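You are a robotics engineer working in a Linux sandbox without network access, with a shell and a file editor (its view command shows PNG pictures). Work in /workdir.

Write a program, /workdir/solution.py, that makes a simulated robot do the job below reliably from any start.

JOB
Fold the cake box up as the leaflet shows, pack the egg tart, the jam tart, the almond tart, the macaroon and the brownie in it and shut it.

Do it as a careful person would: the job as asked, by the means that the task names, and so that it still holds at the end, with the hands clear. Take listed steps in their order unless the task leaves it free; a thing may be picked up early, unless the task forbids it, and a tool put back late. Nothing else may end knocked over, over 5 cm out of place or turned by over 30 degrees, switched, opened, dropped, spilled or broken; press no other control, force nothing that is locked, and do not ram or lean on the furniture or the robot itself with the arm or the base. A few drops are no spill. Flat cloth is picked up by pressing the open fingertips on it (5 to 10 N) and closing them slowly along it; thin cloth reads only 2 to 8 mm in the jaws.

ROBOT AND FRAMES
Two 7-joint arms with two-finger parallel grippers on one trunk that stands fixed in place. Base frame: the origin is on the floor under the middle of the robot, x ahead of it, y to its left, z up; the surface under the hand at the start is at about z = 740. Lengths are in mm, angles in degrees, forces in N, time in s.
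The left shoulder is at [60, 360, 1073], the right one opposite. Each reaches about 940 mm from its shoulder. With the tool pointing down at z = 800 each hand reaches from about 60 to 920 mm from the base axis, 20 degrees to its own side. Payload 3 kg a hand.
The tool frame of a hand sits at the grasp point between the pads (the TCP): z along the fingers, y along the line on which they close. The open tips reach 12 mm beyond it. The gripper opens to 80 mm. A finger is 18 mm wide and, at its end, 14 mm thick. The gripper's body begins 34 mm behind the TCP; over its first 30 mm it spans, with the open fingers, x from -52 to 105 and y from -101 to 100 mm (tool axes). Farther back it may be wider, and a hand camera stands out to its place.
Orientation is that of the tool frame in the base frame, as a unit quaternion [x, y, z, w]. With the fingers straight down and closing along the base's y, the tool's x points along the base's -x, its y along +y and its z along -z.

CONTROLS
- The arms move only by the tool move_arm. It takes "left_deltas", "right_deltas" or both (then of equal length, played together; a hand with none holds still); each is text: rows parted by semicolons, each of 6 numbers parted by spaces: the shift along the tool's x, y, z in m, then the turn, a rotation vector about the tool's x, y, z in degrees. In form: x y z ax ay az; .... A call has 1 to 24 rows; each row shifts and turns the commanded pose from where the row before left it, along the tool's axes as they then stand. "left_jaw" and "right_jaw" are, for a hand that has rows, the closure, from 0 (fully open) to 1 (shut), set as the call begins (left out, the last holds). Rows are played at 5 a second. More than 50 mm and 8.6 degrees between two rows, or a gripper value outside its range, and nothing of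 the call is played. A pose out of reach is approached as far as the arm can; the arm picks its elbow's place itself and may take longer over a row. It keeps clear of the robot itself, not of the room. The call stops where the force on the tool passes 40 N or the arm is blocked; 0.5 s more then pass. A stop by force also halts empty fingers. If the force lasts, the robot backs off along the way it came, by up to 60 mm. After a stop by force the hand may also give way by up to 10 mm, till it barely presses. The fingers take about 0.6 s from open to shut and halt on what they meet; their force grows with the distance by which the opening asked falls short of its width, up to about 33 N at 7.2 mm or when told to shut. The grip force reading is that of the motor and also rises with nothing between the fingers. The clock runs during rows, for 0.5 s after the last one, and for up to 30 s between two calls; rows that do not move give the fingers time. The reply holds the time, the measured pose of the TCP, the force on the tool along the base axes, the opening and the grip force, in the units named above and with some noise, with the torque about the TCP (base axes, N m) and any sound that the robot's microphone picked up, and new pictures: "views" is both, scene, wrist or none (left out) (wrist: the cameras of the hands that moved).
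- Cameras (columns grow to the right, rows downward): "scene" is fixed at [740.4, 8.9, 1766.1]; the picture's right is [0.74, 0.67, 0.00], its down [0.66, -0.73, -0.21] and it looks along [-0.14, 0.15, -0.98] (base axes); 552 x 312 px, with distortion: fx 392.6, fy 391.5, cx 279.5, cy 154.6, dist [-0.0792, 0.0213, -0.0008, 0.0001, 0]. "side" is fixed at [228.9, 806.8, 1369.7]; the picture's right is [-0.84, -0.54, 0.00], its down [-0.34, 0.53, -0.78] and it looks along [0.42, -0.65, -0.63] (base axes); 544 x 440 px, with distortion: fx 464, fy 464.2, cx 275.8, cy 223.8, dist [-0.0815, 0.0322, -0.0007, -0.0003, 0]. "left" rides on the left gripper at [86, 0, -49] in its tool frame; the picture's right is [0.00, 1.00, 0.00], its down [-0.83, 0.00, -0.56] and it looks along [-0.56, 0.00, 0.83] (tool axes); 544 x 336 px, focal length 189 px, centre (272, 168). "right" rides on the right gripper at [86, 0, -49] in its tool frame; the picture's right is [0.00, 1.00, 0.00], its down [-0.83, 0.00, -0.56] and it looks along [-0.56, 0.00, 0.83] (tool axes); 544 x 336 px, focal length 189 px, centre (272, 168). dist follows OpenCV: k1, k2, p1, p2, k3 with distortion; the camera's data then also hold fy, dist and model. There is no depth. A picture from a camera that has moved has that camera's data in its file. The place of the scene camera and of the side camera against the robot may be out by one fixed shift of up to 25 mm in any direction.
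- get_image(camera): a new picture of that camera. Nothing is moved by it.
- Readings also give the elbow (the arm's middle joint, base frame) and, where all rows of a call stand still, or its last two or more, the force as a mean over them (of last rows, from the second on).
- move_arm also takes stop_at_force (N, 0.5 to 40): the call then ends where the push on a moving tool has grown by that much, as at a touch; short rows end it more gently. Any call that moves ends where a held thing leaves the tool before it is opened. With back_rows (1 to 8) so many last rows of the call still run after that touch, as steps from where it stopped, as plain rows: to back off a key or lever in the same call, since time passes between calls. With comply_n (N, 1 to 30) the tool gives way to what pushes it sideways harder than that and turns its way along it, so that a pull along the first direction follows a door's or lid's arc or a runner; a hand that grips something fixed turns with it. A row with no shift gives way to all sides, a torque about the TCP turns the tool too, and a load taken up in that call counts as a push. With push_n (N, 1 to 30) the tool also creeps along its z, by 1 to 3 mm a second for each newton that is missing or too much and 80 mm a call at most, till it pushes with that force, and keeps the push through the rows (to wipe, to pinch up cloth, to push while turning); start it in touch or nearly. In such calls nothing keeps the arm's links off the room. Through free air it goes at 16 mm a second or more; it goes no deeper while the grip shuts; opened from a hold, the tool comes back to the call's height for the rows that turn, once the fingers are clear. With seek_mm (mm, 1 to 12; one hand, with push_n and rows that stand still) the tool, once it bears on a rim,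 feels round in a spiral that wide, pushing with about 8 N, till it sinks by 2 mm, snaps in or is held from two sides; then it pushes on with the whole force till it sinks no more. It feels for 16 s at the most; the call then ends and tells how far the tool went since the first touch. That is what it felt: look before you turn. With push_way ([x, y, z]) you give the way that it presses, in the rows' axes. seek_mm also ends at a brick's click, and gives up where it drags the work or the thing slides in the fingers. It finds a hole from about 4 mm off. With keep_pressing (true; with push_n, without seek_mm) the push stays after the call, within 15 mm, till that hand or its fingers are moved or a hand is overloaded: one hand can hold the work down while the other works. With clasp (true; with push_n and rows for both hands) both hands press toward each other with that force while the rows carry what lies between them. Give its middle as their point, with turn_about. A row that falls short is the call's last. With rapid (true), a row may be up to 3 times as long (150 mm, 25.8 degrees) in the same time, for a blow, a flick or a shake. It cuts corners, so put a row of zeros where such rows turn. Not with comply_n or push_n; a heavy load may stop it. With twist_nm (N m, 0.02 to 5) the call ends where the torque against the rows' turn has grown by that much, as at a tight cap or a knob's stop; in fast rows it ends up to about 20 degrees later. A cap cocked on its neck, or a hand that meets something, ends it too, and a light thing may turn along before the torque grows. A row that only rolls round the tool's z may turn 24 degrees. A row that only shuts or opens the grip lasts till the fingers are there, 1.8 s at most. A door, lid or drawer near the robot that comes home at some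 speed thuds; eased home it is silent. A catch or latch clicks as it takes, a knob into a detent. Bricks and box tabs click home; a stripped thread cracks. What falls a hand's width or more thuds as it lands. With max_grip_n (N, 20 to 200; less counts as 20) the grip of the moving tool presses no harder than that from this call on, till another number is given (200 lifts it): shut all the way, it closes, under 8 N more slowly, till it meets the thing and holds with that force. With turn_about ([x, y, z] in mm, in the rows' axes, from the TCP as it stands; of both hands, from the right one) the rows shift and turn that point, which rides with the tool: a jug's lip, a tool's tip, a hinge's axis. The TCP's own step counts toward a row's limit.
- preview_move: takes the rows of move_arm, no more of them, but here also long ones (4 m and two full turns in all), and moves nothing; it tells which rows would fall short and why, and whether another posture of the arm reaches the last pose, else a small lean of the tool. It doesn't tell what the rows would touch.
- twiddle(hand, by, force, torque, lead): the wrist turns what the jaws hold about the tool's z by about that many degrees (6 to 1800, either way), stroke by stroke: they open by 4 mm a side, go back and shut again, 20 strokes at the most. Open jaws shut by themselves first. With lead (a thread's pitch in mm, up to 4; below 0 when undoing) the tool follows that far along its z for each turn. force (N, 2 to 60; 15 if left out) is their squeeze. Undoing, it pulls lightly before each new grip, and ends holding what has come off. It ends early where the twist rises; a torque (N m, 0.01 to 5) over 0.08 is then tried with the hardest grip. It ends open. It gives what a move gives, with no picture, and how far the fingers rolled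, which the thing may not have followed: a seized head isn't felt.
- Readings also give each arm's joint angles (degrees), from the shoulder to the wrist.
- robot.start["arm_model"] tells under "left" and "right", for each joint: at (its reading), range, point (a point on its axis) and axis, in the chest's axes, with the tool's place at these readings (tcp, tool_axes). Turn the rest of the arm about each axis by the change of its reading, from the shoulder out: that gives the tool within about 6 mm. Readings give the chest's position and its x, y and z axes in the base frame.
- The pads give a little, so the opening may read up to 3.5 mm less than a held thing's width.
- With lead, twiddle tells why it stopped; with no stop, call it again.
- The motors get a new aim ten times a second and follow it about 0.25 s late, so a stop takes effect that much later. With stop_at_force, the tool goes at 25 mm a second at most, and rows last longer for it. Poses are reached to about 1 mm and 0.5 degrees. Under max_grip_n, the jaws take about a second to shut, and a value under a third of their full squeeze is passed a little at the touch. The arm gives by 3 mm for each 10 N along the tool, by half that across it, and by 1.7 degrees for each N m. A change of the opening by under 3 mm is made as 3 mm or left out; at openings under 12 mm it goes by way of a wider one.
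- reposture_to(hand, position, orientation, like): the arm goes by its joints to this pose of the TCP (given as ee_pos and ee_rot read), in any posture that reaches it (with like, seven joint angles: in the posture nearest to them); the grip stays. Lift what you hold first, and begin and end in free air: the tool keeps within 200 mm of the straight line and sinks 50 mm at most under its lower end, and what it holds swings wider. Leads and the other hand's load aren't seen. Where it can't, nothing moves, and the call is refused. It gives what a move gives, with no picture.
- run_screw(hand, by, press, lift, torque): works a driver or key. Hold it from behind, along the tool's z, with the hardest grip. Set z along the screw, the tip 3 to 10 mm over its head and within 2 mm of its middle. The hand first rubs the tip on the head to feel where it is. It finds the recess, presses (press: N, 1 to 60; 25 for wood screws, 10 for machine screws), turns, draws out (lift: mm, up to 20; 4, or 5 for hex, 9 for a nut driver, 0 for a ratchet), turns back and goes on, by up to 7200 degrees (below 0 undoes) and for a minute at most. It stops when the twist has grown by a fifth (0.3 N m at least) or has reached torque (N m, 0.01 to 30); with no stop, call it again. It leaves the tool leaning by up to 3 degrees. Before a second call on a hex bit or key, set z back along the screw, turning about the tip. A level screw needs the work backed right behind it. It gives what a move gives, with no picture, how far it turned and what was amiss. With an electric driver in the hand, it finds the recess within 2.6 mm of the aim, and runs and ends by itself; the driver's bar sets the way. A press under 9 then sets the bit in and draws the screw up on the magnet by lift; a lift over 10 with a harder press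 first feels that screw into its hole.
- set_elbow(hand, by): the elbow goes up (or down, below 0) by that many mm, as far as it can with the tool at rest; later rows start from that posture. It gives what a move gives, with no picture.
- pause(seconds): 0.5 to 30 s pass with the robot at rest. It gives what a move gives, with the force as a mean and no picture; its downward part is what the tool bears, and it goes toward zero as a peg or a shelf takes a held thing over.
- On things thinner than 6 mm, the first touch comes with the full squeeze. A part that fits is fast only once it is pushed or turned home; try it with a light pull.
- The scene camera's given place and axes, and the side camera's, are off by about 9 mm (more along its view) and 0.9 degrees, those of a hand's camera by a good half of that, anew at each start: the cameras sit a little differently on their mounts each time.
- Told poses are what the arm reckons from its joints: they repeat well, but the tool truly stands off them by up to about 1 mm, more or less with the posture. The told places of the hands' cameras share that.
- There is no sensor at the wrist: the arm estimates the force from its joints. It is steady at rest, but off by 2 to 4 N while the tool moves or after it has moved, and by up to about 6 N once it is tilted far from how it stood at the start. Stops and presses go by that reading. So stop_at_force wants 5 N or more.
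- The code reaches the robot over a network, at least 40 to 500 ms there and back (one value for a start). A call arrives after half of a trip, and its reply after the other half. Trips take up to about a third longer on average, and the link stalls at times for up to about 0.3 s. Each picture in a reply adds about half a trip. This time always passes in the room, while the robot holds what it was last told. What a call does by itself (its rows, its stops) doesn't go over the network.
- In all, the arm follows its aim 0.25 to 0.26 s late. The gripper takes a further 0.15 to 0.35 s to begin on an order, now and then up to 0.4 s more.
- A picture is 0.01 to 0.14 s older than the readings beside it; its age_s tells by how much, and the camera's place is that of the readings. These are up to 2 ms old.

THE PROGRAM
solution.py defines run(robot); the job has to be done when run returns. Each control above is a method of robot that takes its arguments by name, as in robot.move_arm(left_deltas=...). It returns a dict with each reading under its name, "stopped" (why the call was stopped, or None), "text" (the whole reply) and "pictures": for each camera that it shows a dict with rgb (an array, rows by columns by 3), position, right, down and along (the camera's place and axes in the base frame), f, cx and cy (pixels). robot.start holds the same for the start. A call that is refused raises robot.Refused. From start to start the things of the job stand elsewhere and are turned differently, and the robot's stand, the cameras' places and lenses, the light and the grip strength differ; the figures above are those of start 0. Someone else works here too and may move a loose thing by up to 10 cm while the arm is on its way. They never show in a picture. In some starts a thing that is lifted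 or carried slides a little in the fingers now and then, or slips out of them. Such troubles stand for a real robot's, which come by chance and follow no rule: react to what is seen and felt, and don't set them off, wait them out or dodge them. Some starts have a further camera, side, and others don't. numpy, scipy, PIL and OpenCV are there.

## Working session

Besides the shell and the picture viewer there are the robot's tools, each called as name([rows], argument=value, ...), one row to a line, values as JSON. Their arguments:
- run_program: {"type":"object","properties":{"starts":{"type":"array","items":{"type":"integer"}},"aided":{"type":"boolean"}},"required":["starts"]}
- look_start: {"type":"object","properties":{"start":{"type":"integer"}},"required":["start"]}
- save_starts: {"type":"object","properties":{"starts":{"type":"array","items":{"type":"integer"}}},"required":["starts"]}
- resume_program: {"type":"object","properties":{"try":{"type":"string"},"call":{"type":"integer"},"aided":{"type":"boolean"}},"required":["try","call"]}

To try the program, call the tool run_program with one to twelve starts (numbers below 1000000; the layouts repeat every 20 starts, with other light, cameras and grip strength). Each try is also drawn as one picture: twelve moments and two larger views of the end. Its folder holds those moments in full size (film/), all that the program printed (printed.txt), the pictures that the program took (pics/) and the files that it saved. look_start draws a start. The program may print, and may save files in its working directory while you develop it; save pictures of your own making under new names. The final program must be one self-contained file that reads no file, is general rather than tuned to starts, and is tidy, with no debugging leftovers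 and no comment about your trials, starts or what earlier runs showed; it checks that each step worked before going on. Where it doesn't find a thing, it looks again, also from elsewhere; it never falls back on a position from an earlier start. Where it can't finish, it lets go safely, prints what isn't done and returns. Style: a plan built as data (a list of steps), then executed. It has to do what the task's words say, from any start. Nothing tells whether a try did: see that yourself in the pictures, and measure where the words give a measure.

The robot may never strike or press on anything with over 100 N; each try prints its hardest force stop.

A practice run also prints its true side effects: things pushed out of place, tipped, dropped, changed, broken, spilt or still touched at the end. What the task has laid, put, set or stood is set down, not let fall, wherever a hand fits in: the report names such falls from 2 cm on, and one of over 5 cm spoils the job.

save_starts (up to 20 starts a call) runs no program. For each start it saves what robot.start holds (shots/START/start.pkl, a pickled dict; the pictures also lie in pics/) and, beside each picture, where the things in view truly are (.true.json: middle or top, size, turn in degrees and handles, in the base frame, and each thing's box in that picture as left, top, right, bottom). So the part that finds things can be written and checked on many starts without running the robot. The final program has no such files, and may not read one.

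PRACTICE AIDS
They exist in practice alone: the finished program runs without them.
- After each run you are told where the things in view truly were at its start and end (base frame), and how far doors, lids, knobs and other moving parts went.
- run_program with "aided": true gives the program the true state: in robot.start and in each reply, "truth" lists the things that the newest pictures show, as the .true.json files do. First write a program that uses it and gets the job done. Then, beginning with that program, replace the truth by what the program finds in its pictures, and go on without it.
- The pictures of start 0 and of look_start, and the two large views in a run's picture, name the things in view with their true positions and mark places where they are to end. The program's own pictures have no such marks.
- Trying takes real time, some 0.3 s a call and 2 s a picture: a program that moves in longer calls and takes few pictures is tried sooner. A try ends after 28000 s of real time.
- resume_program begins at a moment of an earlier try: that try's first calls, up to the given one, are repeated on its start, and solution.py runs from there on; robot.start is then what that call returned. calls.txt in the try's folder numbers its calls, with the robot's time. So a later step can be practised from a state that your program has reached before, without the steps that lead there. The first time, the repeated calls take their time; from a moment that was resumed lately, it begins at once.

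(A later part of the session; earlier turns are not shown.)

run_program(starts=[131,132,133,134,135,136,137,139,140,142,143,146])

```text
start 131: the program ran to its end; ended at 1000 s after 591 calls; force stops 0; side effects: none; picture: runs/082_start131/film.png
truly, at the start (base frame, mm): cake box middle [726.0, 272.0, 741.0], turned -3.0 degrees; egg tart middle [615.0, 12.0, 761.0], turned -90.0 degrees; cake box inside top [726.0, 274.0, 743.0], turned -3.0 degrees; jam tart middle [615.0, -72.0, 761.0], turned -86.0 degrees; almond tart middle [700.0, 12.0, 761.0], turned -82.0 degrees; macaroon middle [700.0, -72.0, 762.0], turned -78.0 degrees; brownie middle [785.0, -30.0, 761.0], turned -74.0 degrees; brown pastry board middle [700.0, -30.0, 745.0], turned -90.0 degrees; cake box left back ear middle [622.0, 394.0, 741.0], turned to 0.0 degrees (shut 90.0, open 0.0); cake box left side middle [615.0, 279.0, 741.0], turned to 0.0 degrees (shut 90.0, open 0.0); blue saucer middle [820.0, -250.0, 758.0], turned -90.0 degrees; red napkin middle [668.0, -427.0, 768.0], its own corners [[647.0, -397.0, 741.0], [666.0, -551.0, 741.0], [764.0, -363.0, 767.0], [682.0, -278.0, 749.0]], 21% lying open; cake box left lid wing middle [638.0, 507.0, 741.0], turned to 0.0 degrees (shut 90.0, open 0.0); cake box back wall middle [732.0, 388.0, 741.0], turned to -0.0 degrees (shut 90.0, open 0.0); cake box inner wall middle [716.0, 103.0, 741.0], turned to 0.0 degrees (shut 90.0, open 0.0); cake box lid middle [738.0, 498.0, 741.0], turned to 0.0 degrees (shut 90.0, open 0.0)
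truly, at the end (base frame, mm): cake box middle [593.0, 177.0, 741.0], turned -2.0 degrees; egg tart middle [550.0, 190.0, 754.0], turned -79.0 degrees; cake box inside top [593.0, 179.0, 743.0], turned -2.0 degrees; jam tart middle [635.0, 184.0, 754.0], turned -85.0 degrees; almond tart middle [596.0, 230.0, 754.0], turned -84.0 degrees; macaroon middle [559.0, 133.0, 755.0], turned -81.0 degrees; brownie middle [625.0, 130.0, 754.0], turned -92.0 degrees; cake box back wall middle [596.0, 270.0, 766.0], turned to 87.8 degrees (shut 90.0, open 0.0); cake box right back ear middle [656.0, 264.0, 766.0], turned to 89.8 degrees (shut 90.0, open 0.0); cake box left back ear middle [537.0, 268.0, 765.0], turned to 89.4 degrees (shut 90.0, open 0.0); brown pastry board middle [700.0, -30.0, 745.0], turned -90.0 degrees; cake box lid middle [593.0, 184.0, 786.0], turned to 94.4 degrees (shut 90.0, open 0.0); cake box wall top middle [590.0, 89.0, 790.0], turned to 82.0 degrees (shut 90.0, open 0.0); cake box front wall middle [590.0, 86.0, 766.0], turned to 89.5 degrees (shut 90.0, open 0.0); cake box inner wall middle [590.0, 93.0, 767.0], turned to 97.0 degrees (shut 90.0, open 0.0); cake box left lid wing middle [512.0, 185.0, 767.0], turned to 90.8 degrees (shut 90.0, open 0.0)
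truly, parts that move: cake box left back ear turns from 90 (shut) to 0 (open) degrees: 0 at the start, -13.2 to 168.3 on the way, 89.4 at the end; cake box left side turns from 90 (shut) to 0 (open) degrees: 0 at the start, 0 to 144.2 on the way, 90 at the end; cake box left lid wing turns from 90 (shut) to 0 (open) degrees: 0 at the start, 0 to 161.5 on the way, 90.8 at the end; cake box back wall turns from 90 (shut) to 0 (open) degrees: -0 at the start, -0.2 to 90.5 on the way, 87.8 at the end; cake box inner wall turns from 90 (shut) to 0 (open) degrees: 0 at the start, 0 to 108.6 on the way, 97 at the end; cake box lid turns from 90 (shut) to 0 (open) degrees: 0 at the start, -4.9 to 94.4 on the way, 94.4 at the end; cake box wall top turns from 90 (shut) to 0 (open) degrees: -0 at the start, -0 to 97.7 on the way, 82 at the end; cake box front wall turns from 90 (shut) to 0 (open) degrees: -0 at the start, -0 to 91 on the way, 89.5 at the end
The box is folded, packed and shut.

start 132: the program ran to its end; ended at 1052 s after 585 calls; force stops 0; side effects: none; picture: runs/082_start132/film.png
truly, at the start (base frame, mm): cake box middle [612.0, 265.0, 741.0], turned 15.0 degrees; egg tart middle [584.0, -98.0, 761.0], turned 92.0 degrees; cake box inside top [611.0, 267.0, 743.0], turned 15.0 degrees; jam tart middle [581.0, -14.0, 761.0], turned 96.0 degrees; almond tart middle [500.0, -102.0, 761.0], turned 100.0 degrees; macaroon middle [496.0, -18.0, 762.0], turned 104.0 degrees; brownie middle [413.0, -63.0, 761.0], turned 108.0 degrees; cake box left side middle [505.0, 237.0, 741.0], turned to 0.0 degrees (shut 90.0, open 0.0); blue saucer middle [670.0, -250.0, 758.0], turned -90.0 degrees; cake box left back ear middle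 [475.0, 348.0, 741.0], turned to 0.0 degrees (shut 90.0, open 0.0); cake box left front ear middle [535.0, 123.0, 741.0], turned to -0.0 degrees (shut 90.0, open 0.0); cake box back wall middle [582.0, 377.0, 741.0], turned to -0.0 degrees (shut 90.0, open 0.0); brown pastry board middle [498.0, -60.0, 745.0], turned 92.0 degrees; cake box front wall middle [641.0, 153.0, 741.0], turned to -0.0 degrees (shut 90.0, open 0.0); red napkin middle [518.0, -427.0, 768.0], its own corners [[497.0, -397.0, 741.0], [516.0, -551.0, 741.0], [614.0, -363.0, 767.0], [532.0, -278.0, 749.0]], 21% lying open; white serving board middle [765.0, -250.0, 745.0], turned -90.0 degrees
truly, at the end (base frame, mm): cake box middle [511.0, 153.0, 741.0], turned 0.0 degrees; egg tart middle [468.0, 163.0, 754.0], turned 104.0 degrees; cake box inside top [511.0, 155.0, 743.0], turned 0.0 degrees; jam tart middle [552.0, 162.0, 754.0], turned 100.0 degrees; almond tart middle [511.0, 206.0, 754.0], turned 100.0 degrees; macaroon middle [479.0, 107.0, 755.0], turned 105.0 degrees; brownie middle [544.0, 109.0, 754.0], turned 90.0 degrees; cake box back wall middle [511.0, 246.0, 766.0], turned to 88.0 degrees (shut 90.0, open 0.0); brown pastry board middle [498.0, -60.0, 745.0], turned 92.0 degrees; cake box right back ear middle [570.0, 241.0, 766.0], turned to 90.3 degrees (shut 90.0, open 0.0); cake box left back ear middle [451.0, 242.0, 766.0], turned to 89.5 degrees (shut 90.0, open 0.0); blue saucer middle [670.0, -250.0, 758.0], turned -90.0 degrees; cake box lid middle [511.0, 160.0, 787.0], turned to 93.4 degrees (shut 90.0, open 0.0); cake box wall top middle [511.0, 65.0, 790.0], turned to 81.2 degrees (shut 90.0, open 0.0); cake box front wall middle [511.0, 61.0, 766.0], turned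 to 89.5 degrees (shut 90.0, open 0.0); cake box inner wall middle [511.0, 68.0, 767.0], turned to 97.8 degrees (shut 90.0, open 0.0)
truly, parts that move: cake box left side turns from 90 (shut) to 0 (open) degrees: 0 at the start, 0 to 134.8 on the way, 89.8 at the end; cake box left back ear turns from 90 (shut) to 0 (open) degrees: 0 at the start, -1.1 to 170.9 on the way, 89.5 at the end; cake box left front ear turns from 90 (shut) to 0 (open) degrees: -0 at the start, -1.2 to 159.7 on the way, 89.6 at the end; cake box back wall turns from 90 (shut) to 0 (open) degrees: -0 at the start, -0.1 to 90.6 on the way, 88 at the end; cake box front wall turns from 90 (shut) to 0 (open) degrees: -0 at the start, -0 to 90.8 on the way, 89.5 at the end; cake box inner wall turns from 90 (shut) to 0 (open) degrees: 0 at the start, 0 to 108.2 on the way, 97.8 at the end; cake box wall top turns from 90 (shut) to 0 (open) degrees: -0 at the start, -0 to 97.3 on the way, 81.2 at the end; cake box right front ear turns from 90 (shut) to 0 (open) degrees: -0 at the start, -10.5 to 157.3 on the way, 89.6 at the end
Attempt 1 to pack the egg tart failed: the egg tart is not in the fingers
The box is folded, packed and shut.

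start 133: the program ran to its end; ended at 1107 s after 579 calls; force stops 0; side effects: none; picture: runs/082_start133/film.png
truly, at the start (base frame, mm): cake box middle [622.0, 159.0, 741.0], turned 3.0 degrees; egg tart middle [467.0, -76.0, 761.0], turned -93.0 degrees; cake box inside top [622.0, 161.0, 743.0], turned 3.0 degrees; jam tart middle [463.0, -160.0, 761.0], turned -89.0 degrees; almond tart middle [552.0, -81.0, 761.0], turned -85.0 degrees; macaroon middle [548.0, -165.0, 762.0], turned -81.0 degrees; brownie middle [635.0, -128.0, 761.0], turned -77.0 degrees; cake box left side middle [512.0, 154.0, 741.0], turned to 0.0 degrees (shut 90.0, open 0.0); cake box left front ear middle [518.0, 37.0, 741.0], turned to -0.0 degrees (shut 90.0, open 0.0); cake box left back ear middle [506.0, 269.0, 741.0], turned to 0.0 degrees (shut 90.0, open 0.0); brown pastry board middle [550.0, -123.0, 745.0], turned -93.0 degrees; cake box front wall middle [628.0, 44.0, 741.0], turned to -0.0 degrees (shut 90.0, open 0.0); cake box back wall middle [617.0, 275.0, 741.0], turned to -0.0 degrees (shut 90.0, open 0.0); cake box wall top middle [629.0, 16.0, 741.0], turned to -0.0 degrees (shut 90.0, open 0.0); cake box right side middle [733.0, 165.0, 741.0], turned to 0.0 degrees (shut 90.0, open 0.0); cake box inner wall middle [631.0, -10.0, 741.0], turned to 0.0 degrees (shut 90.0, open 0.0)
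truly, at the end (base frame, mm): cake box middle [511.0, 108.0, 741.0], turned 1.0 degrees; egg tart middle [469.0, 117.0, 754.0], turned -72.0 degrees; cake box inside top [511.0, 110.0, 743.0], turned 1.0 degrees; jam tart middle [553.0, 117.0, 754.0], turned -85.0 degrees; almond tart middle [511.0, 161.0, 754.0], turned -84.0 degrees; macaroon middle [479.0, 62.0, 755.0], turned -80.0 degrees; brownie middle [545.0, 63.0, 754.0], turned -89.0 degrees; brown pastry board middle [550.0, -123.0, 745.0], turned -93.0 degrees; cake box back wall middle [510.0, 201.0, 766.0], turned to 87.9 degrees (shut 90.0, open 0.0); cake box right back ear middle [569.0, 197.0, 766.0], turned to 90.4 degrees (shut 90.0, open 0.0); cake box left back ear middle [450.0, 196.0, 766.0], turned to 89.5 degrees (shut 90.0, open 0.0); blue saucer middle [670.0, -350.0, 758.0], turned -90.0 degrees; cake box lid middle [511.0, 115.0, 787.0], turned to 93.8 degrees (shut 90.0, open 0.0); cake box wall top middle [512.0, 20.0, 790.0], turned to 82.5 degrees (shut 90.0, open 0.0); cake box front wall middle [512.0, 16.0, 766.0], turned to 89.4 degrees (shut 90.0, open 0.0); cake box inner wall middle [512.0, 24.0, 767.0], turned to 96.6 degrees (shut 90.0, open 0.0)
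truly, parts that move: cake box left side turns from 90 (shut) to 0 (open) degrees: 0 at the start, 0 to 142.7 on the way, 89.9 at the end; cake box left front ear turns from 90 (shut) to 0 (open) degrees: -0 at the start, -10 to 158 on the way, 89.6 at the end; cake box left back ear turns from 90 (shut) to 0 (open) degrees: 0 at the start, -10.1 to 172 on the way, 89.5 at the end; cake box front wall turns from 90 (shut) to 0 (open) degrees: -0 at the start, -0 to 90.9 on the way, 89.4 at the end; cake box back wall turns from 90 (shut) to 0 (open) degrees: -0 at the start, -0.4 to 90.5 on the way, 87.9 at the end; cake box wall top turns from 90 (shut) to 0 (open) degrees: -0 at the start, -0 to 97.8 on the way, 82.5 at the end; cake box right side turns from 90 (shut) to 0 (open) degrees: 0 at the start, 0 to 142.9 on the way, 89.5 at the end; cake box inner wall turns from 90 (shut) to 0 (open) degrees: 0 at the start, 0 to 107.1 on the way, 96.6 at the end
The box is folded, packed and shut.

start 134: the program ran to its end; ended at 992 s after 596 calls; force stops 0; side effects: none; picture: runs/082_start134/film.png
truly, at the start (base frame, mm): cake box middle [598.0, 71.0, 741.0], turned 8.0 degrees; egg tart middle [775.0, -253.0, 761.0], turned 97.0 degrees; cake box inside top [598.0, 73.0, 743.0], turned 8.0 degrees; jam tart middle [765.0, -170.0, 761.0], turned 101.0 degrees; almond tart middle [690.0, -263.0, 761.0], turned 105.0 degrees; macaroon middle [680.0, -180.0, 762.0], turned 109.0 degrees; brownie middle [601.0, -231.0, 761.0], turned 113.0 degrees; cake box left side middle [489.0, 56.0, 741.0], turned to 0.0 degrees (shut 90.0, open 0.0); cake box back wall middle [582.0, 186.0, 741.0], turned to -0.0 degrees (shut 90.0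, open 0.0); cake box left back ear middle [473.0, 170.0, 741.0], turned to 0.0 degrees (shut 90.0, open 0.0); cake box right side middle [708.0, 86.0, 741.0], turned to 0.0 degrees (shut 90.0, open 0.0); cake box front wall middle [614.0, -44.0, 741.0], turned to -0.0 degrees (shut 90.0, open 0.0); cake box right back ear middle [692.0, 200.0, 741.0], turned to 0.0 degrees (shut 90.0, open 0.0); cake box left front ear middle [505.0, -61.0, 741.0], turned to -0.0 degrees (shut 90.0, open 0.0); cake box wall top middle [618.0, -71.0, 741.0], turned to -0.0 degrees (shut 90.0, open 0.0); brown pastry board middle [685.0, -221.0, 745.0], turned 97.0 degrees
truly, at the end (base frame, mm): cake box middle [567.0, 106.0, 741.0], turned 0.0 degrees; egg tart middle [525.0, 115.0, 754.0], turned 104.0 degrees; cake box inside top [567.0, 108.0, 743.0], turned 0.0 degrees; jam tart middle [607.0, 113.0, 754.0], turned 103.0 degrees; almond tart middle [568.0, 158.0, 754.0], turned 104.0 degrees; macaroon middle [534.0, 59.0, 755.0], turned 109.0 degrees; brownie middle [601.0, 60.0, 754.0], turned 90.0 degrees; cake box back wall middle [567.0, 199.0, 766.0], turned to 88.1 degrees (shut 90.0, open 0.0); brown pastry board middle [685.0, -221.0, 745.0], turned 97.0 degrees; cake box right back ear middle [627.0, 194.0, 766.0], turned to 89.9 degrees (shut 90.0, open 0.0); cake box left back ear middle [508.0, 195.0, 765.0], turned to 89.5 degrees (shut 90.0, open 0.0); cake box lid middle [567.0, 113.0, 786.0], turned to 94.0 degrees (shut 90.0, open 0.0); cake box wall top middle [566.0, 18.0, 790.0], turned to 89.8 degrees (shut 90.0, open 0.0); cake box front wall middle [566.0, 15.0, 766.0], turned to 89.4 degrees (shut 90.0, open 0.0); cake box inner wall middle [566.0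, 22.0, 766.0], turned to 89.3 degrees (shut 90.0, open 0.0); cake box left front ear middle [509.0, 18.0, 765.0], turned to 89.6 degrees (shut 90.0, open 0.0)
truly, parts that move: cake box left side turns from 90 (shut) to 0 (open) degrees: 0 at the start, 0 to 144.7 on the way, 90.1 at the end; cake box back wall turns from 90 (shut) to 0 (open) degrees: -0 at the start, -1.8 to 90.5 on the way, 88.1 at the end; cake box left back ear turns from 90 (shut) to 0 (open) degrees: 0 at the start, -14.5 to 171.2 on the way, 89.5 at the end; cake box right side turns from 90 (shut) to 0 (open) degrees: 0 at the start, 0 to 143 on the way, 89.5 at the end; cake box front wall turns from 90 (shut) to 0 (open) degrees: -0 at the start, -0 to 90.9 on the way, 89.4 at the end; cake box right back ear turns from 90 (shut) to 0 (open) degrees: 0 at the start, -11.3 to 170.1 on the way, 89.9 at the end; cake box left front ear turns from 90 (shut) to 0 (open) degrees: -0 at the start, -14.4 to 160.1 on the way, 89.6 at the end; cake box wall top turns from 90 (shut) to 0 (open) degrees: -0 at the start, -0 to 97.5 on the way, 89.8 at the end
The box is folded, packed and shut.

start 135: the program ran to its end; ended at 1067 s after 621 calls; force stops 0; side effects: none; picture: runs/082_start135/film.png
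truly, at the start (base frame, mm): cake box middle [637.0, 223.0, 741.0], turned -2.0 degrees; egg tart middle [548.0, -30.0, 761.0], turned -91.0 degrees; cake box inside top [637.0, 224.0, 743.0], turned -2.0 degrees; jam tart middle [547.0, -114.0, 761.0], turned -87.0 degrees; almond tart middle [633.0, -32.0, 761.0], turned -83.0 degrees; macaroon middle [632.0, -116.0, 762.0], turned -79.0 degrees; brownie middle [718.0, -75.0, 761.0], turned -75.0 degrees; cake box back wall middle [642.0, 338.0, 741.0], turned to -0.0 degrees (shut 90.0, open 0.0); cake box left back ear middle [532.0, 343.0, 741.0], turned to 0.0 degrees (shut 90.0, open 0.0); cake box right back ear middle [753.0, 333.0, 741.0], turned to 0.0 degrees (shut 90.0, open 0.0); cake box left side middle [527.0, 227.0, 741.0], turned to 0.0 degrees (shut 90.0, open 0.0); cake box lid middle [647.0, 449.0, 741.0], turned to 0.0 degrees (shut 90.0, open 0.0); cake box right side middle [748.0, 218.0, 741.0], turned to 0.0 degrees (shut 90.0, open 0.0); cake box left lid wing middle [546.0, 456.0, 741.0], turned to 0.0 degrees (shut 90.0, open 0.0); cake box right lid wing middle [748.0, 448.0, 741.0], turned to 0.0 degrees (shut 90.0, open 0.0); brown pastry board middle [633.0, -74.0, 745.0], turned -91.0 degrees
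truly, at the end (base frame, mm): cake box middle [563.0, 137.0, 741.0], turned 0.0 degrees; egg tart middle [524.0, 147.0, 754.0], turned -72.0 degrees; cake box inside top [563.0, 139.0, 743.0], turned 0.0 degrees; jam tart middle [605.0, 145.0, 754.0], turned -84.0 degrees; almond tart middle [565.0, 191.0, 754.0], turned -84.0 degrees; macaroon middle [530.0, 92.0, 755.0], turned -80.0 degrees; brownie middle [596.0, 91.0, 754.0], turned -91.0 degrees; cake box back wall middle [564.0, 230.0, 766.0], turned to 87.5 degrees (shut 90.0, open 0.0); cake box right back ear middle [623.0, 225.0, 766.0], turned to 89.6 degrees (shut 90.0, open 0.0); cake box left back ear middle [504.0, 226.0, 766.0], turned to 89.5 degrees (shut 90.0, open 0.0); brown pastry board middle [633.0, -74.0, 745.0], turned -91.0 degrees; blue saucer middle [720.0, -300.0, 758.0], turned -90.0 degrees; cake box lid middle [563.0, 144.0, 787.0], turned to 93.9 degrees (shut 90.0, open 0.0); cake box wall top middle [562.0, 49.0, 790.0], turned to 82.2 degrees (shut 90.0, open 0.0); cake box front wall middle [562.0, 45.0, 766.0], turned to 89.5 degrees (shut 90.0, open 0.0); cake box right lid wing middle [642.0, 141.0, 769.0], turned to 98.5 degrees (shut 90.0, open 0.0)
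truly, parts that move: cake box back wall turns from 90 (shut) to 0 (open) degrees: -0 at the start, -1.8 to 90.5 on the way, 87.5 at the end; cake box left back ear turns from 90 (shut) to 0 (open) degrees: 0 at the start, -14.6 to 172 on the way, 89.5 at the end; cake box right back ear turns from 90 (shut) to 0 (open) degrees: 0 at the start, -10.7 to 172 on the way, 89.6 at the end; cake box left side turns from 90 (shut) to 0 (open) degrees: 0 at the start, 0 to 145.1 on the way, 89.9 at the end; cake box lid turns from 90 (shut) to 0 (open) degrees: 0 at the start, -4.7 to 93.9 on the way, 93.9 at the end; cake box right side turns from 90 (shut) to 0 (open) degrees: 0 at the start, 0 to 142.8 on the way, 89.4 at the end; cake box left lid wing turns from 90 (shut) to 0 (open) degrees: 0 at the start, 0 to 160.6 on the way, 90.5 at the end; cake box right lid wing turns from 90 (shut) to 0 (open) degrees: 0 at the start, 0 to 171.7 on the way, 98.5 at the end
The box is folded, packed and shut.

start 136: the program ran to its end; ended at 1054 s after 589 calls; force stops 0; side effects: none; picture: runs/082_start136/film.png
truly, at the start (base frame, mm): cake box middle [696.0, 121.0, 741.0], turned -14.0 degrees; egg tart middle [565.0, -138.0, 761.0], turned -90.0 degrees; cake box inside top [696.0, 123.0, 743.0], turned -14.0 degrees; jam tart middle [565.0, -222.0, 761.0], turned -86.0 degrees; almond tart middle [650.0, -138.0, 761.0], turned -82.0 degrees; macaroon middle [650.0, -222.0, 762.0], turned -78.0 degrees; brownie middle [735.0, -180.0, 761.0], turned -74.0 degrees; cake box left side middle [589.0, 148.0, 741.0], turned to 0.0 degrees (shut 90.0, open 0.0); cake box back wall middle [724.0, 234.0, 741.0], turned to -0.0 degrees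 (shut 90.0, open 0.0); cake box front wall middle [668.0, 9.0, 741.0], turned to -0.0 degrees (shut 90.0, open 0.0); cake box left back ear middle [617.0, 260.0, 741.0], turned to 0.0 degrees (shut 90.0, open 0.0); cake box left front ear middle [561.0, 34.0, 741.0], turned to -0.0 degrees (shut 90.0, open 0.0); cake box right side middle [804.0, 95.0, 741.0], turned to 0.0 degrees (shut 90.0, open 0.0); cake box wall top middle [662.0, -18.0, 741.0], turned to -0.0 degrees (shut 90.0, open 0.0); cake box inner wall middle [655.0, -44.0, 741.0], turned to 0.0 degrees (shut 90.0, open 0.0); cake box right back ear middle [831.0, 206.0, 741.0], turned to 0.0 degrees (shut 90.0, open 0.0)
truly, at the end (base frame, mm): cake box middle [598.0, 107.0, 741.0], turned 0.0 degrees; egg tart middle [555.0, 118.0, 754.0], turned -78.0 degrees; cake box inside top [598.0, 109.0, 743.0], turned 0.0 degrees; jam tart middle [638.0, 118.0, 754.0], turned -82.0 degrees; almond tart middle [599.0, 161.0, 754.0], turned -82.0 degrees; macaroon middle [566.0, 63.0, 755.0], turned -77.0 degrees; brownie middle [633.0, 61.0, 754.0], turned -89.0 degrees; brown pastry board middle [650.0, -180.0, 745.0], turned -90.0 degrees; cake box back wall middle [598.0, 200.0, 766.0], turned to 87.4 degrees (shut 90.0, open 0.0); cake box right back ear middle [658.0, 196.0, 766.0], turned to 89.6 degrees (shut 90.0, open 0.0); cake box left back ear middle [538.0, 196.0, 765.0], turned to 89.4 degrees (shut 90.0, open 0.0); cake box lid middle [598.0, 115.0, 788.0], turned to 93.7 degrees (shut 90.0, open 0.0); cake box wall top middle [599.0, 19.0, 790.0], turned to 82.1 degrees (shut 90.0, open 0.0); cake box front wall middle [599.0, 16.0, 766.0], turned to 89.5 degrees (shut 90.0, open 0.0);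 cake box inner wall middle [599.0, 23.0, 767.0], turned to 96.9 degrees (shut 90.0, open 0.0); cake box right lid wing middle [680.0, 112.0, 769.0], turned to 89.9 degrees (shut 90.0, open 0.0)
truly, parts that move: cake box left side turns from 90 (shut) to 0 (open) degrees: 0 at the start, 0 to 144.1 on the way, 90 at the end; cake box back wall turns from 90 (shut) to 0 (open) degrees: -0 at the start, -1.8 to 90.5 on the way, 87.4 at the end; cake box front wall turns from 90 (shut) to 0 (open) degrees: -0 at the start, -0 to 91.1 on the way, 89.5 at the end; cake box left back ear turns from 90 (shut) to 0 (open) degrees: 0 at the start, -13 to 170.7 on the way, 89.4 at the end; cake box left front ear turns from 90 (shut) to 0 (open) degrees: -0 at the start, -12.9 to 159.6 on the way, 89.6 at the end; cake box right side turns from 90 (shut) to 0 (open) degrees: 0 at the start, 0 to 142.7 on the way, 89.4 at the end; cake box wall top turns from 90 (shut) to 0 (open) degrees: -0 at the start, -0 to 98 on the way, 82.1 at the end; cake box inner wall turns from 90 (shut) to 0 (open) degrees: 0 at the start, 0 to 109.1 on the way, 96.9 at the end
The box is folded, packed and shut.

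start 137: the program ran to its end; ended at 1146 s after 585 calls; force stops 0; side effects: none; picture: runs/082_start137/film.png
truly, at the start (base frame, mm): cake box middle [558.0, 112.0, 741.0], turned -12.0 degrees; egg tart middle [507.0, -133.0, 761.0], turned -93.0 degrees; cake box inside top [559.0, 114.0, 743.0], turned -12.0 degrees; jam tart middle [503.0, -217.0, 761.0], turned -89.0 degrees; almond tart middle [592.0, -137.0, 761.0], turned -85.0 degrees; macaroon middle [588.0, -221.0, 762.0], turned -81.0 degrees; brownie middle [675.0, -183.0, 761.0], turned -77.0 degrees; brown pastry board middle [590.0, -179.0, 745.0], turned -93.0 degrees; blue saucer middle [720.0, -400.0, 758.0], turned -90.0 degrees; red napkin middle [568.0, -577.0, 768.0], its own corners [[547.0, -547.0, 741.0], [566.0, -701.0, 741.0], [664.0, -513.0, 767.0], [582.0, -428.0, 749.0]], 21% lying open; cake box left back ear middle [473.0, 247.0, 741.0], turned to 0.0 degrees (shut 90.0, open 0.0); cake box left side middle [450.0, 134.0, 741.0], turned to 0.0 degrees (shut 90.0, open 0.0); cake box back wall middle [582.0, 226.0, 741.0], turned to -0.0 degrees (shut 90.0, open 0.0); cake box inner wall middle [524.0, -54.0, 741.0], turned to 0.0 degrees (shut 90.0, open 0.0); cake box left lid wing middle [506.0, 357.0, 741.0], turned to 0.0 degrees (shut 90.0, open 0.0); white serving board middle [815.0, -400.0, 745.0], turned -90.0 degrees
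truly, at the end (base frame, mm): cake box middle [561.0, 108.0, 741.0], turned 1.0 degrees; egg tart middle [519.0, 117.0, 754.0], turned -72.0 degrees; cake box inside top [561.0, 110.0, 743.0], turned 1.0 degrees; jam tart middle [602.0, 117.0, 754.0], turned -85.0 degrees; almond tart middle [560.0, 161.0, 754.0], turned -84.0 degrees; macaroon middle [529.0, 61.0, 755.0], turned -80.0 degrees; brownie middle [595.0, 63.0, 754.0], turned -89.0 degrees; brown pastry board middle [590.0, -179.0, 745.0], turned -93.0 degrees; cake box back wall middle [560.0, 200.0, 766.0], turned to 88.1 degrees (shut 90.0, open 0.0); cake box right back ear middle [620.0, 197.0, 766.0], turned to 90.5 degrees (shut 90.0, open 0.0); cake box left back ear middle [500.0, 196.0, 766.0], turned to 89.5 degrees (shut 90.0, open 0.0); cake box lid middle [561.0, 114.0, 786.0], turned to 94.0 degrees (shut 90.0, open 0.0); cake box wall top middle [562.0, 19.0, 790.0], turned to 81.6 degrees (shut 90.0, open 0.0); cake box front wall middle [562.0, 16.0, 766.0], turned to 89.5 degrees (shut 90.0, open 0.0); cake box inner wall middle [562.0, 23.0, 767.0], turned to 97.4 degrees (shut 90.0, open 0.0); cake box right lid wing middle [643.0, 113.0, 767.0], turned to 90.8 degrees (shut 90.0, open 0.0)
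truly, parts that move: cake box left back ear turns from 90 (shut) to 0 (open) degrees: 0 at the start, -15.7 to 170.5 on the way, 89.5 at the end; cake box left side turns from 90 (shut) to 0 (open) degrees: 0 at the start, 0 to 145.3 on the way, 89.8 at the end; cake box back wall turns from 90 (shut) to 0 (open) degrees: -0 at the start, -0.9 to 90.6 on the way, 88.1 at the end; cake box inner wall turns from 90 (shut) to 0 (open) degrees: 0 at the start, 0 to 108.1 on the way, 97.4 at the end; cake box left lid wing turns from 90 (shut) to 0 (open) degrees: 0 at the start, 0 to 161.6 on the way, 92.7 at the end; cake box wall top turns from 90 (shut) to 0 (open) degrees: -0 at the start, -0 to 98 on the way, 81.6 at the end; cake box front wall turns from 90 (shut) to 0 (open) degrees: -0 at the start, -0 to 91.1 on the way, 89.5 at the end; cake box right front ear turns from 90 (shut) to 0 (open) degrees: -0 at the start, -10.4 to 156.7 on the way, 89.6 at the end
The box is folded, packed and shut.

start 139: the program ran to its end; ended at 1009 s after 585 calls; force stops 0; side effects: none; picture: runs/082_start139/film.png
truly, at the start (base frame, mm): cake box middle [644.0, 59.0, 741.0], turned 0.0 degrees; egg tart middle [523.0, -188.0, 761.0], turned -89.0 degrees; cake box inside top [644.0, 61.0, 743.0], turned 0.0 degrees; jam tart middle [525.0, -272.0, 761.0], turned -85.0 degrees; almond tart middle [608.0, -186.0, 761.0], turned -81.0 degrees; macaroon middle [610.0, -270.0, 762.0], turned -77.0 degrees; brownie middle [694.0, -227.0, 761.0], turned -73.0 degrees; cake box left side middle [533.0, 59.0, 741.0], turned to 0.0 degrees (shut 90.0, open 0.0); cake box left back ear middle [533.0, 174.0, 741.0], turned to 0.0 degrees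 (shut 90.0, open 0.0); cake box left front ear middle [533.0, -58.0, 741.0], turned to -0.0 degrees (shut 90.0, open 0.0); cake box front wall middle [644.0, -56.0, 741.0], turned to -0.0 degrees (shut 90.0, open 0.0); cake box back wall middle [643.0, 175.0, 741.0], turned to -0.0 degrees (shut 90.0, open 0.0); blue saucer middle [720.0, -450.0, 758.0], turned -90.0 degrees; cake box wall top middle [644.0, -84.0, 741.0], turned to -0.0 degrees (shut 90.0, open 0.0); cake box inner wall middle [644.0, -111.0, 741.0], turned to 0.0 degrees (shut 90.0, open 0.0); red napkin middle [568.0, -627.0, 768.0], its own corners [[547.0, -597.0, 741.0], [566.0, -751.0, 741.0], [664.0, -563.0, 767.0], [582.0, -478.0, 749.0]], 21% lying open
truly, at the end (base frame, mm): cake box middle [562.0, 108.0, 741.0], turned -1.0 degrees; egg tart middle [520.0, 117.0, 754.0], turned -80.0 degrees; cake box inside top [562.0, 110.0, 743.0], turned -1.0 degrees; jam tart middle [603.0, 114.0, 754.0], turned -83.0 degrees; almond tart middle [564.0, 161.0, 754.0], turned -81.0 degrees; macaroon middle [530.0, 62.0, 755.0], turned -78.0 degrees; brownie middle [596.0, 61.0, 754.0], turned -91.0 degrees; brown pastry board middle [609.0, -228.0, 745.0], turned -89.0 degrees; cake box back wall middle [563.0, 201.0, 766.0], turned to 88.2 degrees (shut 90.0, open 0.0); cake box left back ear middle [504.0, 197.0, 766.0], turned to 89.5 degrees (shut 90.0, open 0.0); cake box right back ear middle [623.0, 196.0, 766.0], turned to 90.6 degrees (shut 90.0, open 0.0); cake box lid middle [562.0, 115.0, 786.0], turned to 93.9 degrees (shut 90.0, open 0.0); cake box wall top middle [562.0, 20.0, 790.0], turned to 81.7 degrees (shut 90.0, open 0.0); cake box front wall middle [562.0, 16.0, 766.0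], turned to 89.5 degrees (shut 90.0, open 0.0); cake box inner wall middle [562.0, 24.0, 767.0], turned to 97.3 degrees (shut 90.0, open 0.0); cake box left lid wing middle [481.0, 113.0, 767.0], turned to 91.5 degrees (shut 90.0, open 0.0)
truly, parts that move: cake box left side turns from 90 (shut) to 0 (open) degrees: 0 at the start, 0 to 144.9 on the way, 89.9 at the end; cake box left back ear turns from 90 (shut) to 0 (open) degrees: 0 at the start, -14.7 to 172 on the way, 89.5 at the end; cake box left front ear turns from 90 (shut) to 0 (open) degrees: -0 at the start, -14.6 to 159.1 on the way, 89.6 at the end; cake box front wall turns from 90 (shut) to 0 (open) degrees: -0 at the start, -0 to 90.8 on the way, 89.5 at the end; cake box back wall turns from 90 (shut) to 0 (open) degrees: -0 at the start, -0.3 to 90.5 on the way, 88.2 at the end; cake box wall top turns from 90 (shut) to 0 (open) degrees: -0 at the start, -0 to 97.9 on the way, 81.7 at the end; cake box inner wall turns from 90 (shut) to 0 (open) degrees: 0 at the start, 0 to 106.7 on the way, 97.3 at the end; cake box right front ear turns from 90 (shut) to 0 (open) degrees: -0 at the start, -10.4 to 156.2 on the way, 89.6 at the end
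The box is folded, packed and shut.

start 140: the program ran to its end; ended at 994 s after 591 calls; force stops 0; side effects: none; picture: runs/082_start140/film.png
truly, at the start (base frame, mm): cake box middle [657.0, 213.0, 741.0], turned 13.0 degrees; egg tart middle [520.0, -35.0, 761.0], turned -92.0 degrees; cake box inside top [657.0, 215.0, 743.0], turned 13.0 degrees; jam tart middle [517.0, -119.0, 761.0], turned -88.0 degrees; almond tart middle [605.0, -38.0, 761.0], turned -84.0 degrees; macaroon middle [602.0, -121.0, 762.0], turned -80.0 degrees; brownie middle [688.0, -82.0, 761.0], turned -76.0 degrees; cake box back wall middle [631.0, 326.0, 741.0], turned to -0.0 degrees (shut 90.0, open 0.0); cake box left back ear middle [523.0, 300.0, 741.0], turned to 0.0 degrees (shut 90.0, open 0.0); cake box left side middle [550.0, 187.0, 741.0], turned to 0.0 degrees (shut 90.0, open 0.0); cake box right back ear middle [738.0, 350.0, 741.0], turned to 0.0 degrees (shut 90.0, open 0.0); cake box right side middle [765.0, 238.0, 741.0], turned to 0.0 degrees (shut 90.0, open 0.0); cake box lid middle [605.0, 433.0, 741.0], turned to 0.0 degrees (shut 90.0, open 0.0); brown pastry board middle [603.0, -80.0, 745.0], turned -92.0 degrees; cake box left lid wing middle [506.0, 413.0, 741.0], turned to 0.0 degrees (shut 90.0, open 0.0); cake box front wall middle [684.0, 100.0, 741.0], turned to -0.0 degrees (shut 90.0, open 0.0)
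truly, at the end (base frame, mm): cake box middle [562.0, 132.0, 741.0], turned 0.0 degrees; egg tart middle [520.0, 143.0, 754.0], turned -61.0 degrees; cake box inside top [562.0, 134.0, 743.0], turned 0.0 degrees; jam tart middle [603.0, 142.0, 754.0], turned -84.0 degrees; almond tart middle [561.0, 185.0, 754.0], turned -83.0 degrees; macaroon middle [529.0, 88.0, 755.0], turned -80.0 degrees; brownie middle [595.0, 87.0, 754.0], turned -90.0 degrees; cake box back wall middle [561.0, 225.0, 766.0], turned to 87.8 degrees (shut 90.0, open 0.0); brown pastry board middle [603.0, -80.0, 745.0], turned -92.0 degrees; cake box right back ear middle [621.0, 220.0, 766.0], turned to 90.1 degrees (shut 90.0, open 0.0); cake box left back ear middle [502.0, 221.0, 766.0], turned to 89.4 degrees (shut 90.0, open 0.0); blue saucer middle [720.0, -300.0, 758.0], turned -90.0 degrees; cake box lid middle [562.0, 139.0, 787.0], turned to 93.5 degrees (shut 90.0, open 0.0); cake box wall top middle [562.0, 44.0, 790.0], turned to 82.2 degrees (shut 90.0, open 0.0); cake box front wall middle [562.0, 40.0, 766.0], turned to 89.5 degrees (shut 90.0, open 0.0); cake box inner wall middle [562.0, 47.0, 767.0], turned to 96.9 degrees (shut 90.0, open 0.0)
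truly, parts that move: cake box back wall turns from 90 (shut) to 0 (open) degrees: -0 at the start, -1.8 to 90.5 on the way, 87.8 at the end; cake box left back ear turns from 90 (shut) to 0 (open) degrees: 0 at the start, -16.2 to 168.7 on the way, 89.4 at the end; cake box left side turns from 90 (shut) to 0 (open) degrees: 0 at the start, 0 to 145.3 on the way, 89.6 at the end; cake box right back ear turns from 90 (shut) to 0 (open) degrees: 0 at the start, -10 to 172 on the way, 90.1 at the end; cake box right side turns from 90 (shut) to 0 (open) degrees: 0 at the start, 0 to 142.5 on the way, 89.4 at the end; cake box lid turns from 90 (shut) to 0 (open) degrees: 0 at the start, -4.7 to 93.5 on the way, 93.5 at the end; cake box left lid wing turns from 90 (shut) to 0 (open) degrees: 0 at the start, 0 to 161.3 on the way, 90.7 at the end; cake box front wall turns from 90 (shut) to 0 (open) degrees: -0 at the start, -0 to 90.8 on the way, 89.5 at the end
The box is folded, packed and shut.

start 142: the program ran to its end; ended at 1019 s after 602 calls; force stops 0; side effects: none; picture: runs/082_start142/film.png
truly, at the start (base frame, mm): cake box middle [520.0, 210.0, 741.0], turned -7.0 degrees; egg tart middle [499.0, -38.0, 761.0], turned -91.0 degrees; cake box inside top [520.0, 211.0, 743.0], turned -7.0 degrees; jam tart middle [497.0, -122.0, 761.0], turned -87.0 degrees; almond tart middle [584.0, -39.0, 761.0], turned -83.0 degrees; macaroon middle [582.0, -123.0, 762.0], turned -79.0 degrees; brownie middle [668.0, -82.0, 761.0], turned -75.0 degrees; cake box right side middle [630.0, 196.0, 741.0], turned to 0.0 degrees (shut 90.0, open 0.0); cake box front wall middle [505.0, 95.0, 741.0], turned to -0.0 degrees (shut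 90.0, open 0.0); cake box right front ear middle [614.0, 79.0, 741.0], turned to -0.0 degrees (shut 90.0, open 0.0); cake box back wall middle [535.0, 325.0, 741.0], turned to -0.0 degrees (shut 90.0, open 0.0); cake box right back ear middle [644.0, 310.0, 741.0], turned to 0.0 degrees (shut 90.0, open 0.0); cake box wall top middle [502.0, 68.0, 741.0], turned to -0.0 degrees (shut 90.0, open 0.0); blue saucer middle [670.0, -300.0, 758.0], turned -90.0 degrees; cake box left side middle [410.0, 224.0, 741.0], turned to 0.0 degrees (shut 90.0, open 0.0); cake box inner wall middle [498.0, 41.0, 741.0], turned to 0.0 degrees (shut 90.0, open 0.0)
truly, at the end (base frame, mm): cake box middle [514.0, 128.0, 741.0], turned 0.0 degrees; egg tart middle [473.0, 137.0, 754.0], turned -81.0 degrees; cake box inside top [514.0, 130.0, 743.0], turned 0.0 degrees; jam tart middle [555.0, 135.0, 754.0], turned -73.0 degrees; almond tart middle [515.0, 181.0, 754.0], turned -83.0 degrees; macaroon middle [481.0, 81.0, 755.0], turned -79.0 degrees; brownie middle [547.0, 82.0, 754.0], turned -90.0 degrees; cake box back wall middle [514.0, 220.0, 766.0], turned to 88.8 degrees (shut 90.0, open 0.0); cake box right back ear middle [574.0, 216.0, 766.0], turned to 90.3 degrees (shut 90.0, open 0.0); cake box left back ear middle [455.0, 217.0, 766.0], turned to 89.5 degrees (shut 90.0, open 0.0); brown pastry board middle [583.0, -81.0, 745.0], turned -91.0 degrees; blue saucer middle [670.0, -300.0, 758.0], turned -90.0 degrees; cake box lid middle [514.0, 134.0, 787.0], turned to 93.0 degrees (shut 90.0, open 0.0); cake box wall top middle [513.0, 40.0, 790.0], turned to 81.5 degrees (shut 90.0, open 0.0); cake box front wall middle [513.0, 36.0, 766.0], turned to 89.5 degrees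 (shut 90.0, open 0.0); cake box inner wall middle [513.0, 43.0, 767.0], turned to 97.5 degrees (shut 90.0, open 0.0)
truly, parts that move: cake box right side turns from 90 (shut) to 0 (open) degrees: 0 at the start, 0 to 143.3 on the way, 89.4 at the end; cake box front wall turns from 90 (shut) to 0 (open) degrees: -0 at the start, -0 to 90.9 on the way, 89.5 at the end; cake box right front ear turns from 90 (shut) to 0 (open) degrees: -0 at the start, -11.5 to 157.1 on the way, 89.6 at the end; cake box back wall turns from 90 (shut) to 0 (open) degrees: -0 at the start, -0.2 to 90.5 on the way, 88.8 at the end; cake box right back ear turns from 90 (shut) to 0 (open) degrees: 0 at the start, -11.7 to 167.5 on the way, 90.3 at the end; cake box wall top turns from 90 (shut) to 0 (open) degrees: -0 at the start, -0 to 97.8 on the way, 81.5 at the end; cake box left side turns from 90 (shut) to 0 (open) degrees: 0 at the start, 0 to 144.7 on the way, 89.8 at the end; cake box inner wall turns from 90 (shut) to 0 (open) degrees: 0 at the start, 0 to 109.1 on the way, 97.5 at the end
The box is folded, packed and shut.

start 143: the program ran to its end; ended at 1054 s after 606 calls; force stops 0; side effects: none; picture: runs/082_start143/film.png
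truly, at the start (base frame, mm): cake box middle [626.0, 154.0, 741.0], turned 6.0 degrees; egg tart middle [515.0, -88.0, 761.0], turned -90.0 degrees; cake box inside top [626.0, 156.0, 743.0], turned 6.0 degrees; jam tart middle [515.0, -172.0, 761.0], turned -86.0 degrees; almond tart middle [600.0, -88.0, 761.0], turned -82.0 degrees; macaroon middle [600.0, -172.0, 762.0], turned -78.0 degrees; brownie middle [685.0, -130.0, 761.0], turned -74.0 degrees; cake box back wall middle [614.0, 269.0, 741.0], turned to -0.0 degrees (shut 90.0, open 0.0); cake box right back ear middle [724.0, 280.0, 741.0], turned to 0.0 degrees (shut 90.0, open 0.0); brown pastry board middle [600.0, -130.0, 745.0], turned -90.0 degrees; cake box left back ear middle [504.0, 257.0, 741.0], turned to 0.0 degrees (shut 90.0, open 0.0); cake box lid middle [602.0, 379.0, 741.0], turned to 0.0 degrees (shut 90.0, open 0.0); cake box right side middle [736.0, 165.0, 741.0], turned to 0.0 degrees (shut 90.0, open 0.0); blue saucer middle [720.0, -350.0, 758.0], turned -90.0 degrees; cake box left side middle [516.0, 142.0, 741.0], turned to 0.0 degrees (shut 90.0, open 0.0); cake box right lid wing middle [702.0, 393.0, 741.0], turned to 0.0 degrees (shut 90.0, open 0.0)
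truly, at the end (base frame, mm): cake box middle [560.0, 109.0, 741.0], turned 1.0 degrees; egg tart middle [517.0, 117.0, 754.0], turned -76.0 degrees; cake box inside top [560.0, 110.0, 743.0], turned 1.0 degrees; jam tart middle [602.0, 117.0, 754.0], turned -77.0 degrees; almond tart middle [560.0, 162.0, 754.0], turned -81.0 degrees; macaroon middle [528.0, 62.0, 755.0], turned -72.0 degrees; brownie middle [594.0, 63.0, 754.0], turned -89.0 degrees; brown pastry board middle [600.0, -130.0, 745.0], turned -90.0 degrees; cake box back wall middle [559.0, 201.0, 766.0], turned to 88.0 degrees (shut 90.0, open 0.0); cake box right back ear middle [619.0, 197.0, 766.0], turned to 90.4 degrees (shut 90.0, open 0.0); cake box left back ear middle [500.0, 196.0, 765.0], turned to 89.5 degrees (shut 90.0, open 0.0); blue saucer middle [720.0, -350.0, 758.0], turned -90.0 degrees; cake box lid middle [560.0, 115.0, 787.0], turned to 93.4 degrees (shut 90.0, open 0.0); cake box wall top middle [561.0, 20.0, 790.0], turned to 81.6 degrees (shut 90.0, open 0.0); cake box front wall middle [561.0, 17.0, 766.0], turned to 89.5 degrees (shut 90.0, open 0.0); cake box right lid wing middle [642.0, 113.0, 768.0], turned to 91.5 degrees (shut 90.0, open 0.0)
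truly, parts that move: cake box back wall turns from 90 (shut) to 0 (open) degrees: -0 at the start, -0.2 to 90.6 on the way, 88 at the end; cake box right back ear turns from 90 (shut) to 0 (open) degrees: 0 at the start, -9.4 to 172 on the way, 90.4 at the end; cake box left back ear turns from 90 (shut) to 0 (open) degrees: 0 at the start, -15.1 to 172 on the way, 89.5 at the end; cake box lid turns from 90 (shut) to 0 (open) degrees: 0 at the start, -4.9 to 93.4 on the way, 93.4 at the end; cake box right side turns from 90 (shut) to 0 (open) degrees: 0 at the start, 0 to 142.2 on the way, 89.4 at the end; cake box left side turns from 90 (shut) to 0 (open) degrees: 0 at the start, 0 to 145 on the way, 90 at the end; cake box right lid wing turns from 90 (shut) to 0 (open) degrees: 0 at the start, 0 to 161.6 on the way, 91.5 at the end; cake box inner wall turns from 90 (shut) to 0 (open) degrees: 0 at the start, 0 to 108 on the way, 97.4 at the end
Attempt 1 to pack the macaroon failed: the macaroon is not in the fingers
The box is folded, packed and shut.

start 146: the program ran to its end; ended at 1113 s after 596 calls; force stops 0; side effects: none; picture: runs/082_start146/film.png
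truly, at the start (base frame, mm): cake box middle [656.0, 215.0, 741.0], turned 21.0 degrees; egg tart middle [488.0, -44.0, 761.0], turned -98.0 degrees; cake box inside top [656.0, 216.0, 743.0], turned 21.0 degrees; jam tart middle [477.0, -127.0, 761.0], turned -94.0 degrees; almond tart middle [572.0, -55.0, 761.0], turned -90.0 degrees; macaroon middle [561.0, -139.0, 762.0], turned -86.0 degrees; brownie middle [651.0, -109.0, 761.0], turned -82.0 degrees; brown pastry board middle [567.0, -97.0, 745.0], turned -98.0 degrees; cake box back wall middle [614.0, 323.0, 741.0], turned to -0.0 degrees (shut 90.0, open 0.0); cake box left back ear middle [511.0, 282.0, 741.0], turned to 0.0 degrees (shut 90.0, open 0.0); cake box left side middle [553.0, 175.0, 741.0], turned to 0.0 degrees (shut 90.0, open 0.0); cake box right back ear middle [717.0, 362.0, 741.0], turned to 0.0 degrees (shut 90.0, open 0.0); cake box lid middle [574.0, 426.0, 741.0], turned to 0.0 degrees (shut 90.0, open 0.0); cake box right side middle [759.0, 255.0, 741.0], turned to 0.0 degrees (shut 90.0, open 0.0); cake box left lid wing middle [479.0, 392.0, 741.0], turned to 0.0 degrees (shut 90.0, open 0.0); red napkin middle [568.0, -477.0, 768.0], its own corners [[547.0, -447.0, 741.0], [566.0, -601.0, 741.0], [664.0, -413.0, 767.0], [582.0, -328.0, 749.0]], 21% lying open
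truly, at the end (base frame, mm): cake box middle [558.0, 124.0, 741.0], turned 0.0 degrees; egg tart middle [515.0, 133.0, 754.0], turned -76.0 degrees; cake box inside top [558.0, 125.0, 743.0], turned 0.0 degrees; jam tart middle [600.0, 133.0, 754.0], turned -90.0 degrees; almond tart middle [557.0, 177.0, 754.0], turned -90.0 degrees; macaroon middle [525.0, 78.0, 755.0], turned -86.0 degrees; brownie middle [591.0, 78.0, 754.0], turned -89.0 degrees; brown pastry board middle [567.0, -97.0, 745.0], turned -98.0 degrees; cake box back wall middle [557.0, 216.0, 766.0], turned to 87.8 degrees (shut 90.0, open 0.0); cake box right back ear middle [617.0, 212.0, 766.0], turned to 90.0 degrees (shut 90.0, open 0.0); cake box left back ear middle [498.0, 212.0, 766.0], turned to 89.4 degrees (shut 90.0, open 0.0); blue saucer middle [720.0, -300.0, 758.0], turned -90.0 degrees; cake box lid middle [558.0, 130.0, 786.0], turned to 94.2 degrees (shut 90.0, open 0.0); cake box wall top middle [559.0, 35.0, 790.0], turned to 82.2 degrees (shut 90.0, open 0.0); cake box front wall middle [559.0, 32.0, 766.0], turned to 89.5 degrees (shut 90.0, open 0.0); cake box right lid wing middle [640.0, 128.0, 768.0], turned to 90.2 degrees (shut 90.0, open 0.0)
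truly, parts that move: cake box back wall turns from 90 (shut) to 0 (open) degrees: -0 at the start, -1.8 to 90.6 on the way, 87.8 at the end; cake box left back ear turns from 90 (shut) to 0 (open) degrees: 0 at the start, -14.7 to 169.1 on the way, 89.4 at the end; cake box left side turns from 90 (shut) to 0 (open) degrees: 0 at the start, 0 to 144.9 on the way, 89.8 at the end; cake box right back ear turns from 90 (shut) to 0 (open) degrees: 0 at the start, -11.1 to 170.9 on the way, 90 at the end; cake box lid turns from 90 (shut) to 0 (open) degrees: 0 at the start, -4.8 to 94.2 on the way, 94.2 at the end; cake box right side turns from 90 (shut) to 0 (open) degrees: 0 at the start, 0 to 143 on the way, 89.5 at the end; cake box left lid wing turns from 90 (shut) to 0 (open) degrees: 0 at the start, 0 to 160.4 on the way, 91.1 at the end; cake box inner wall turns from 90 (shut) to 0 (open) degrees: 0 at the start, 0 to 107.6 on the way, 96.9 at the end
The box is folded, packed and shut.
```

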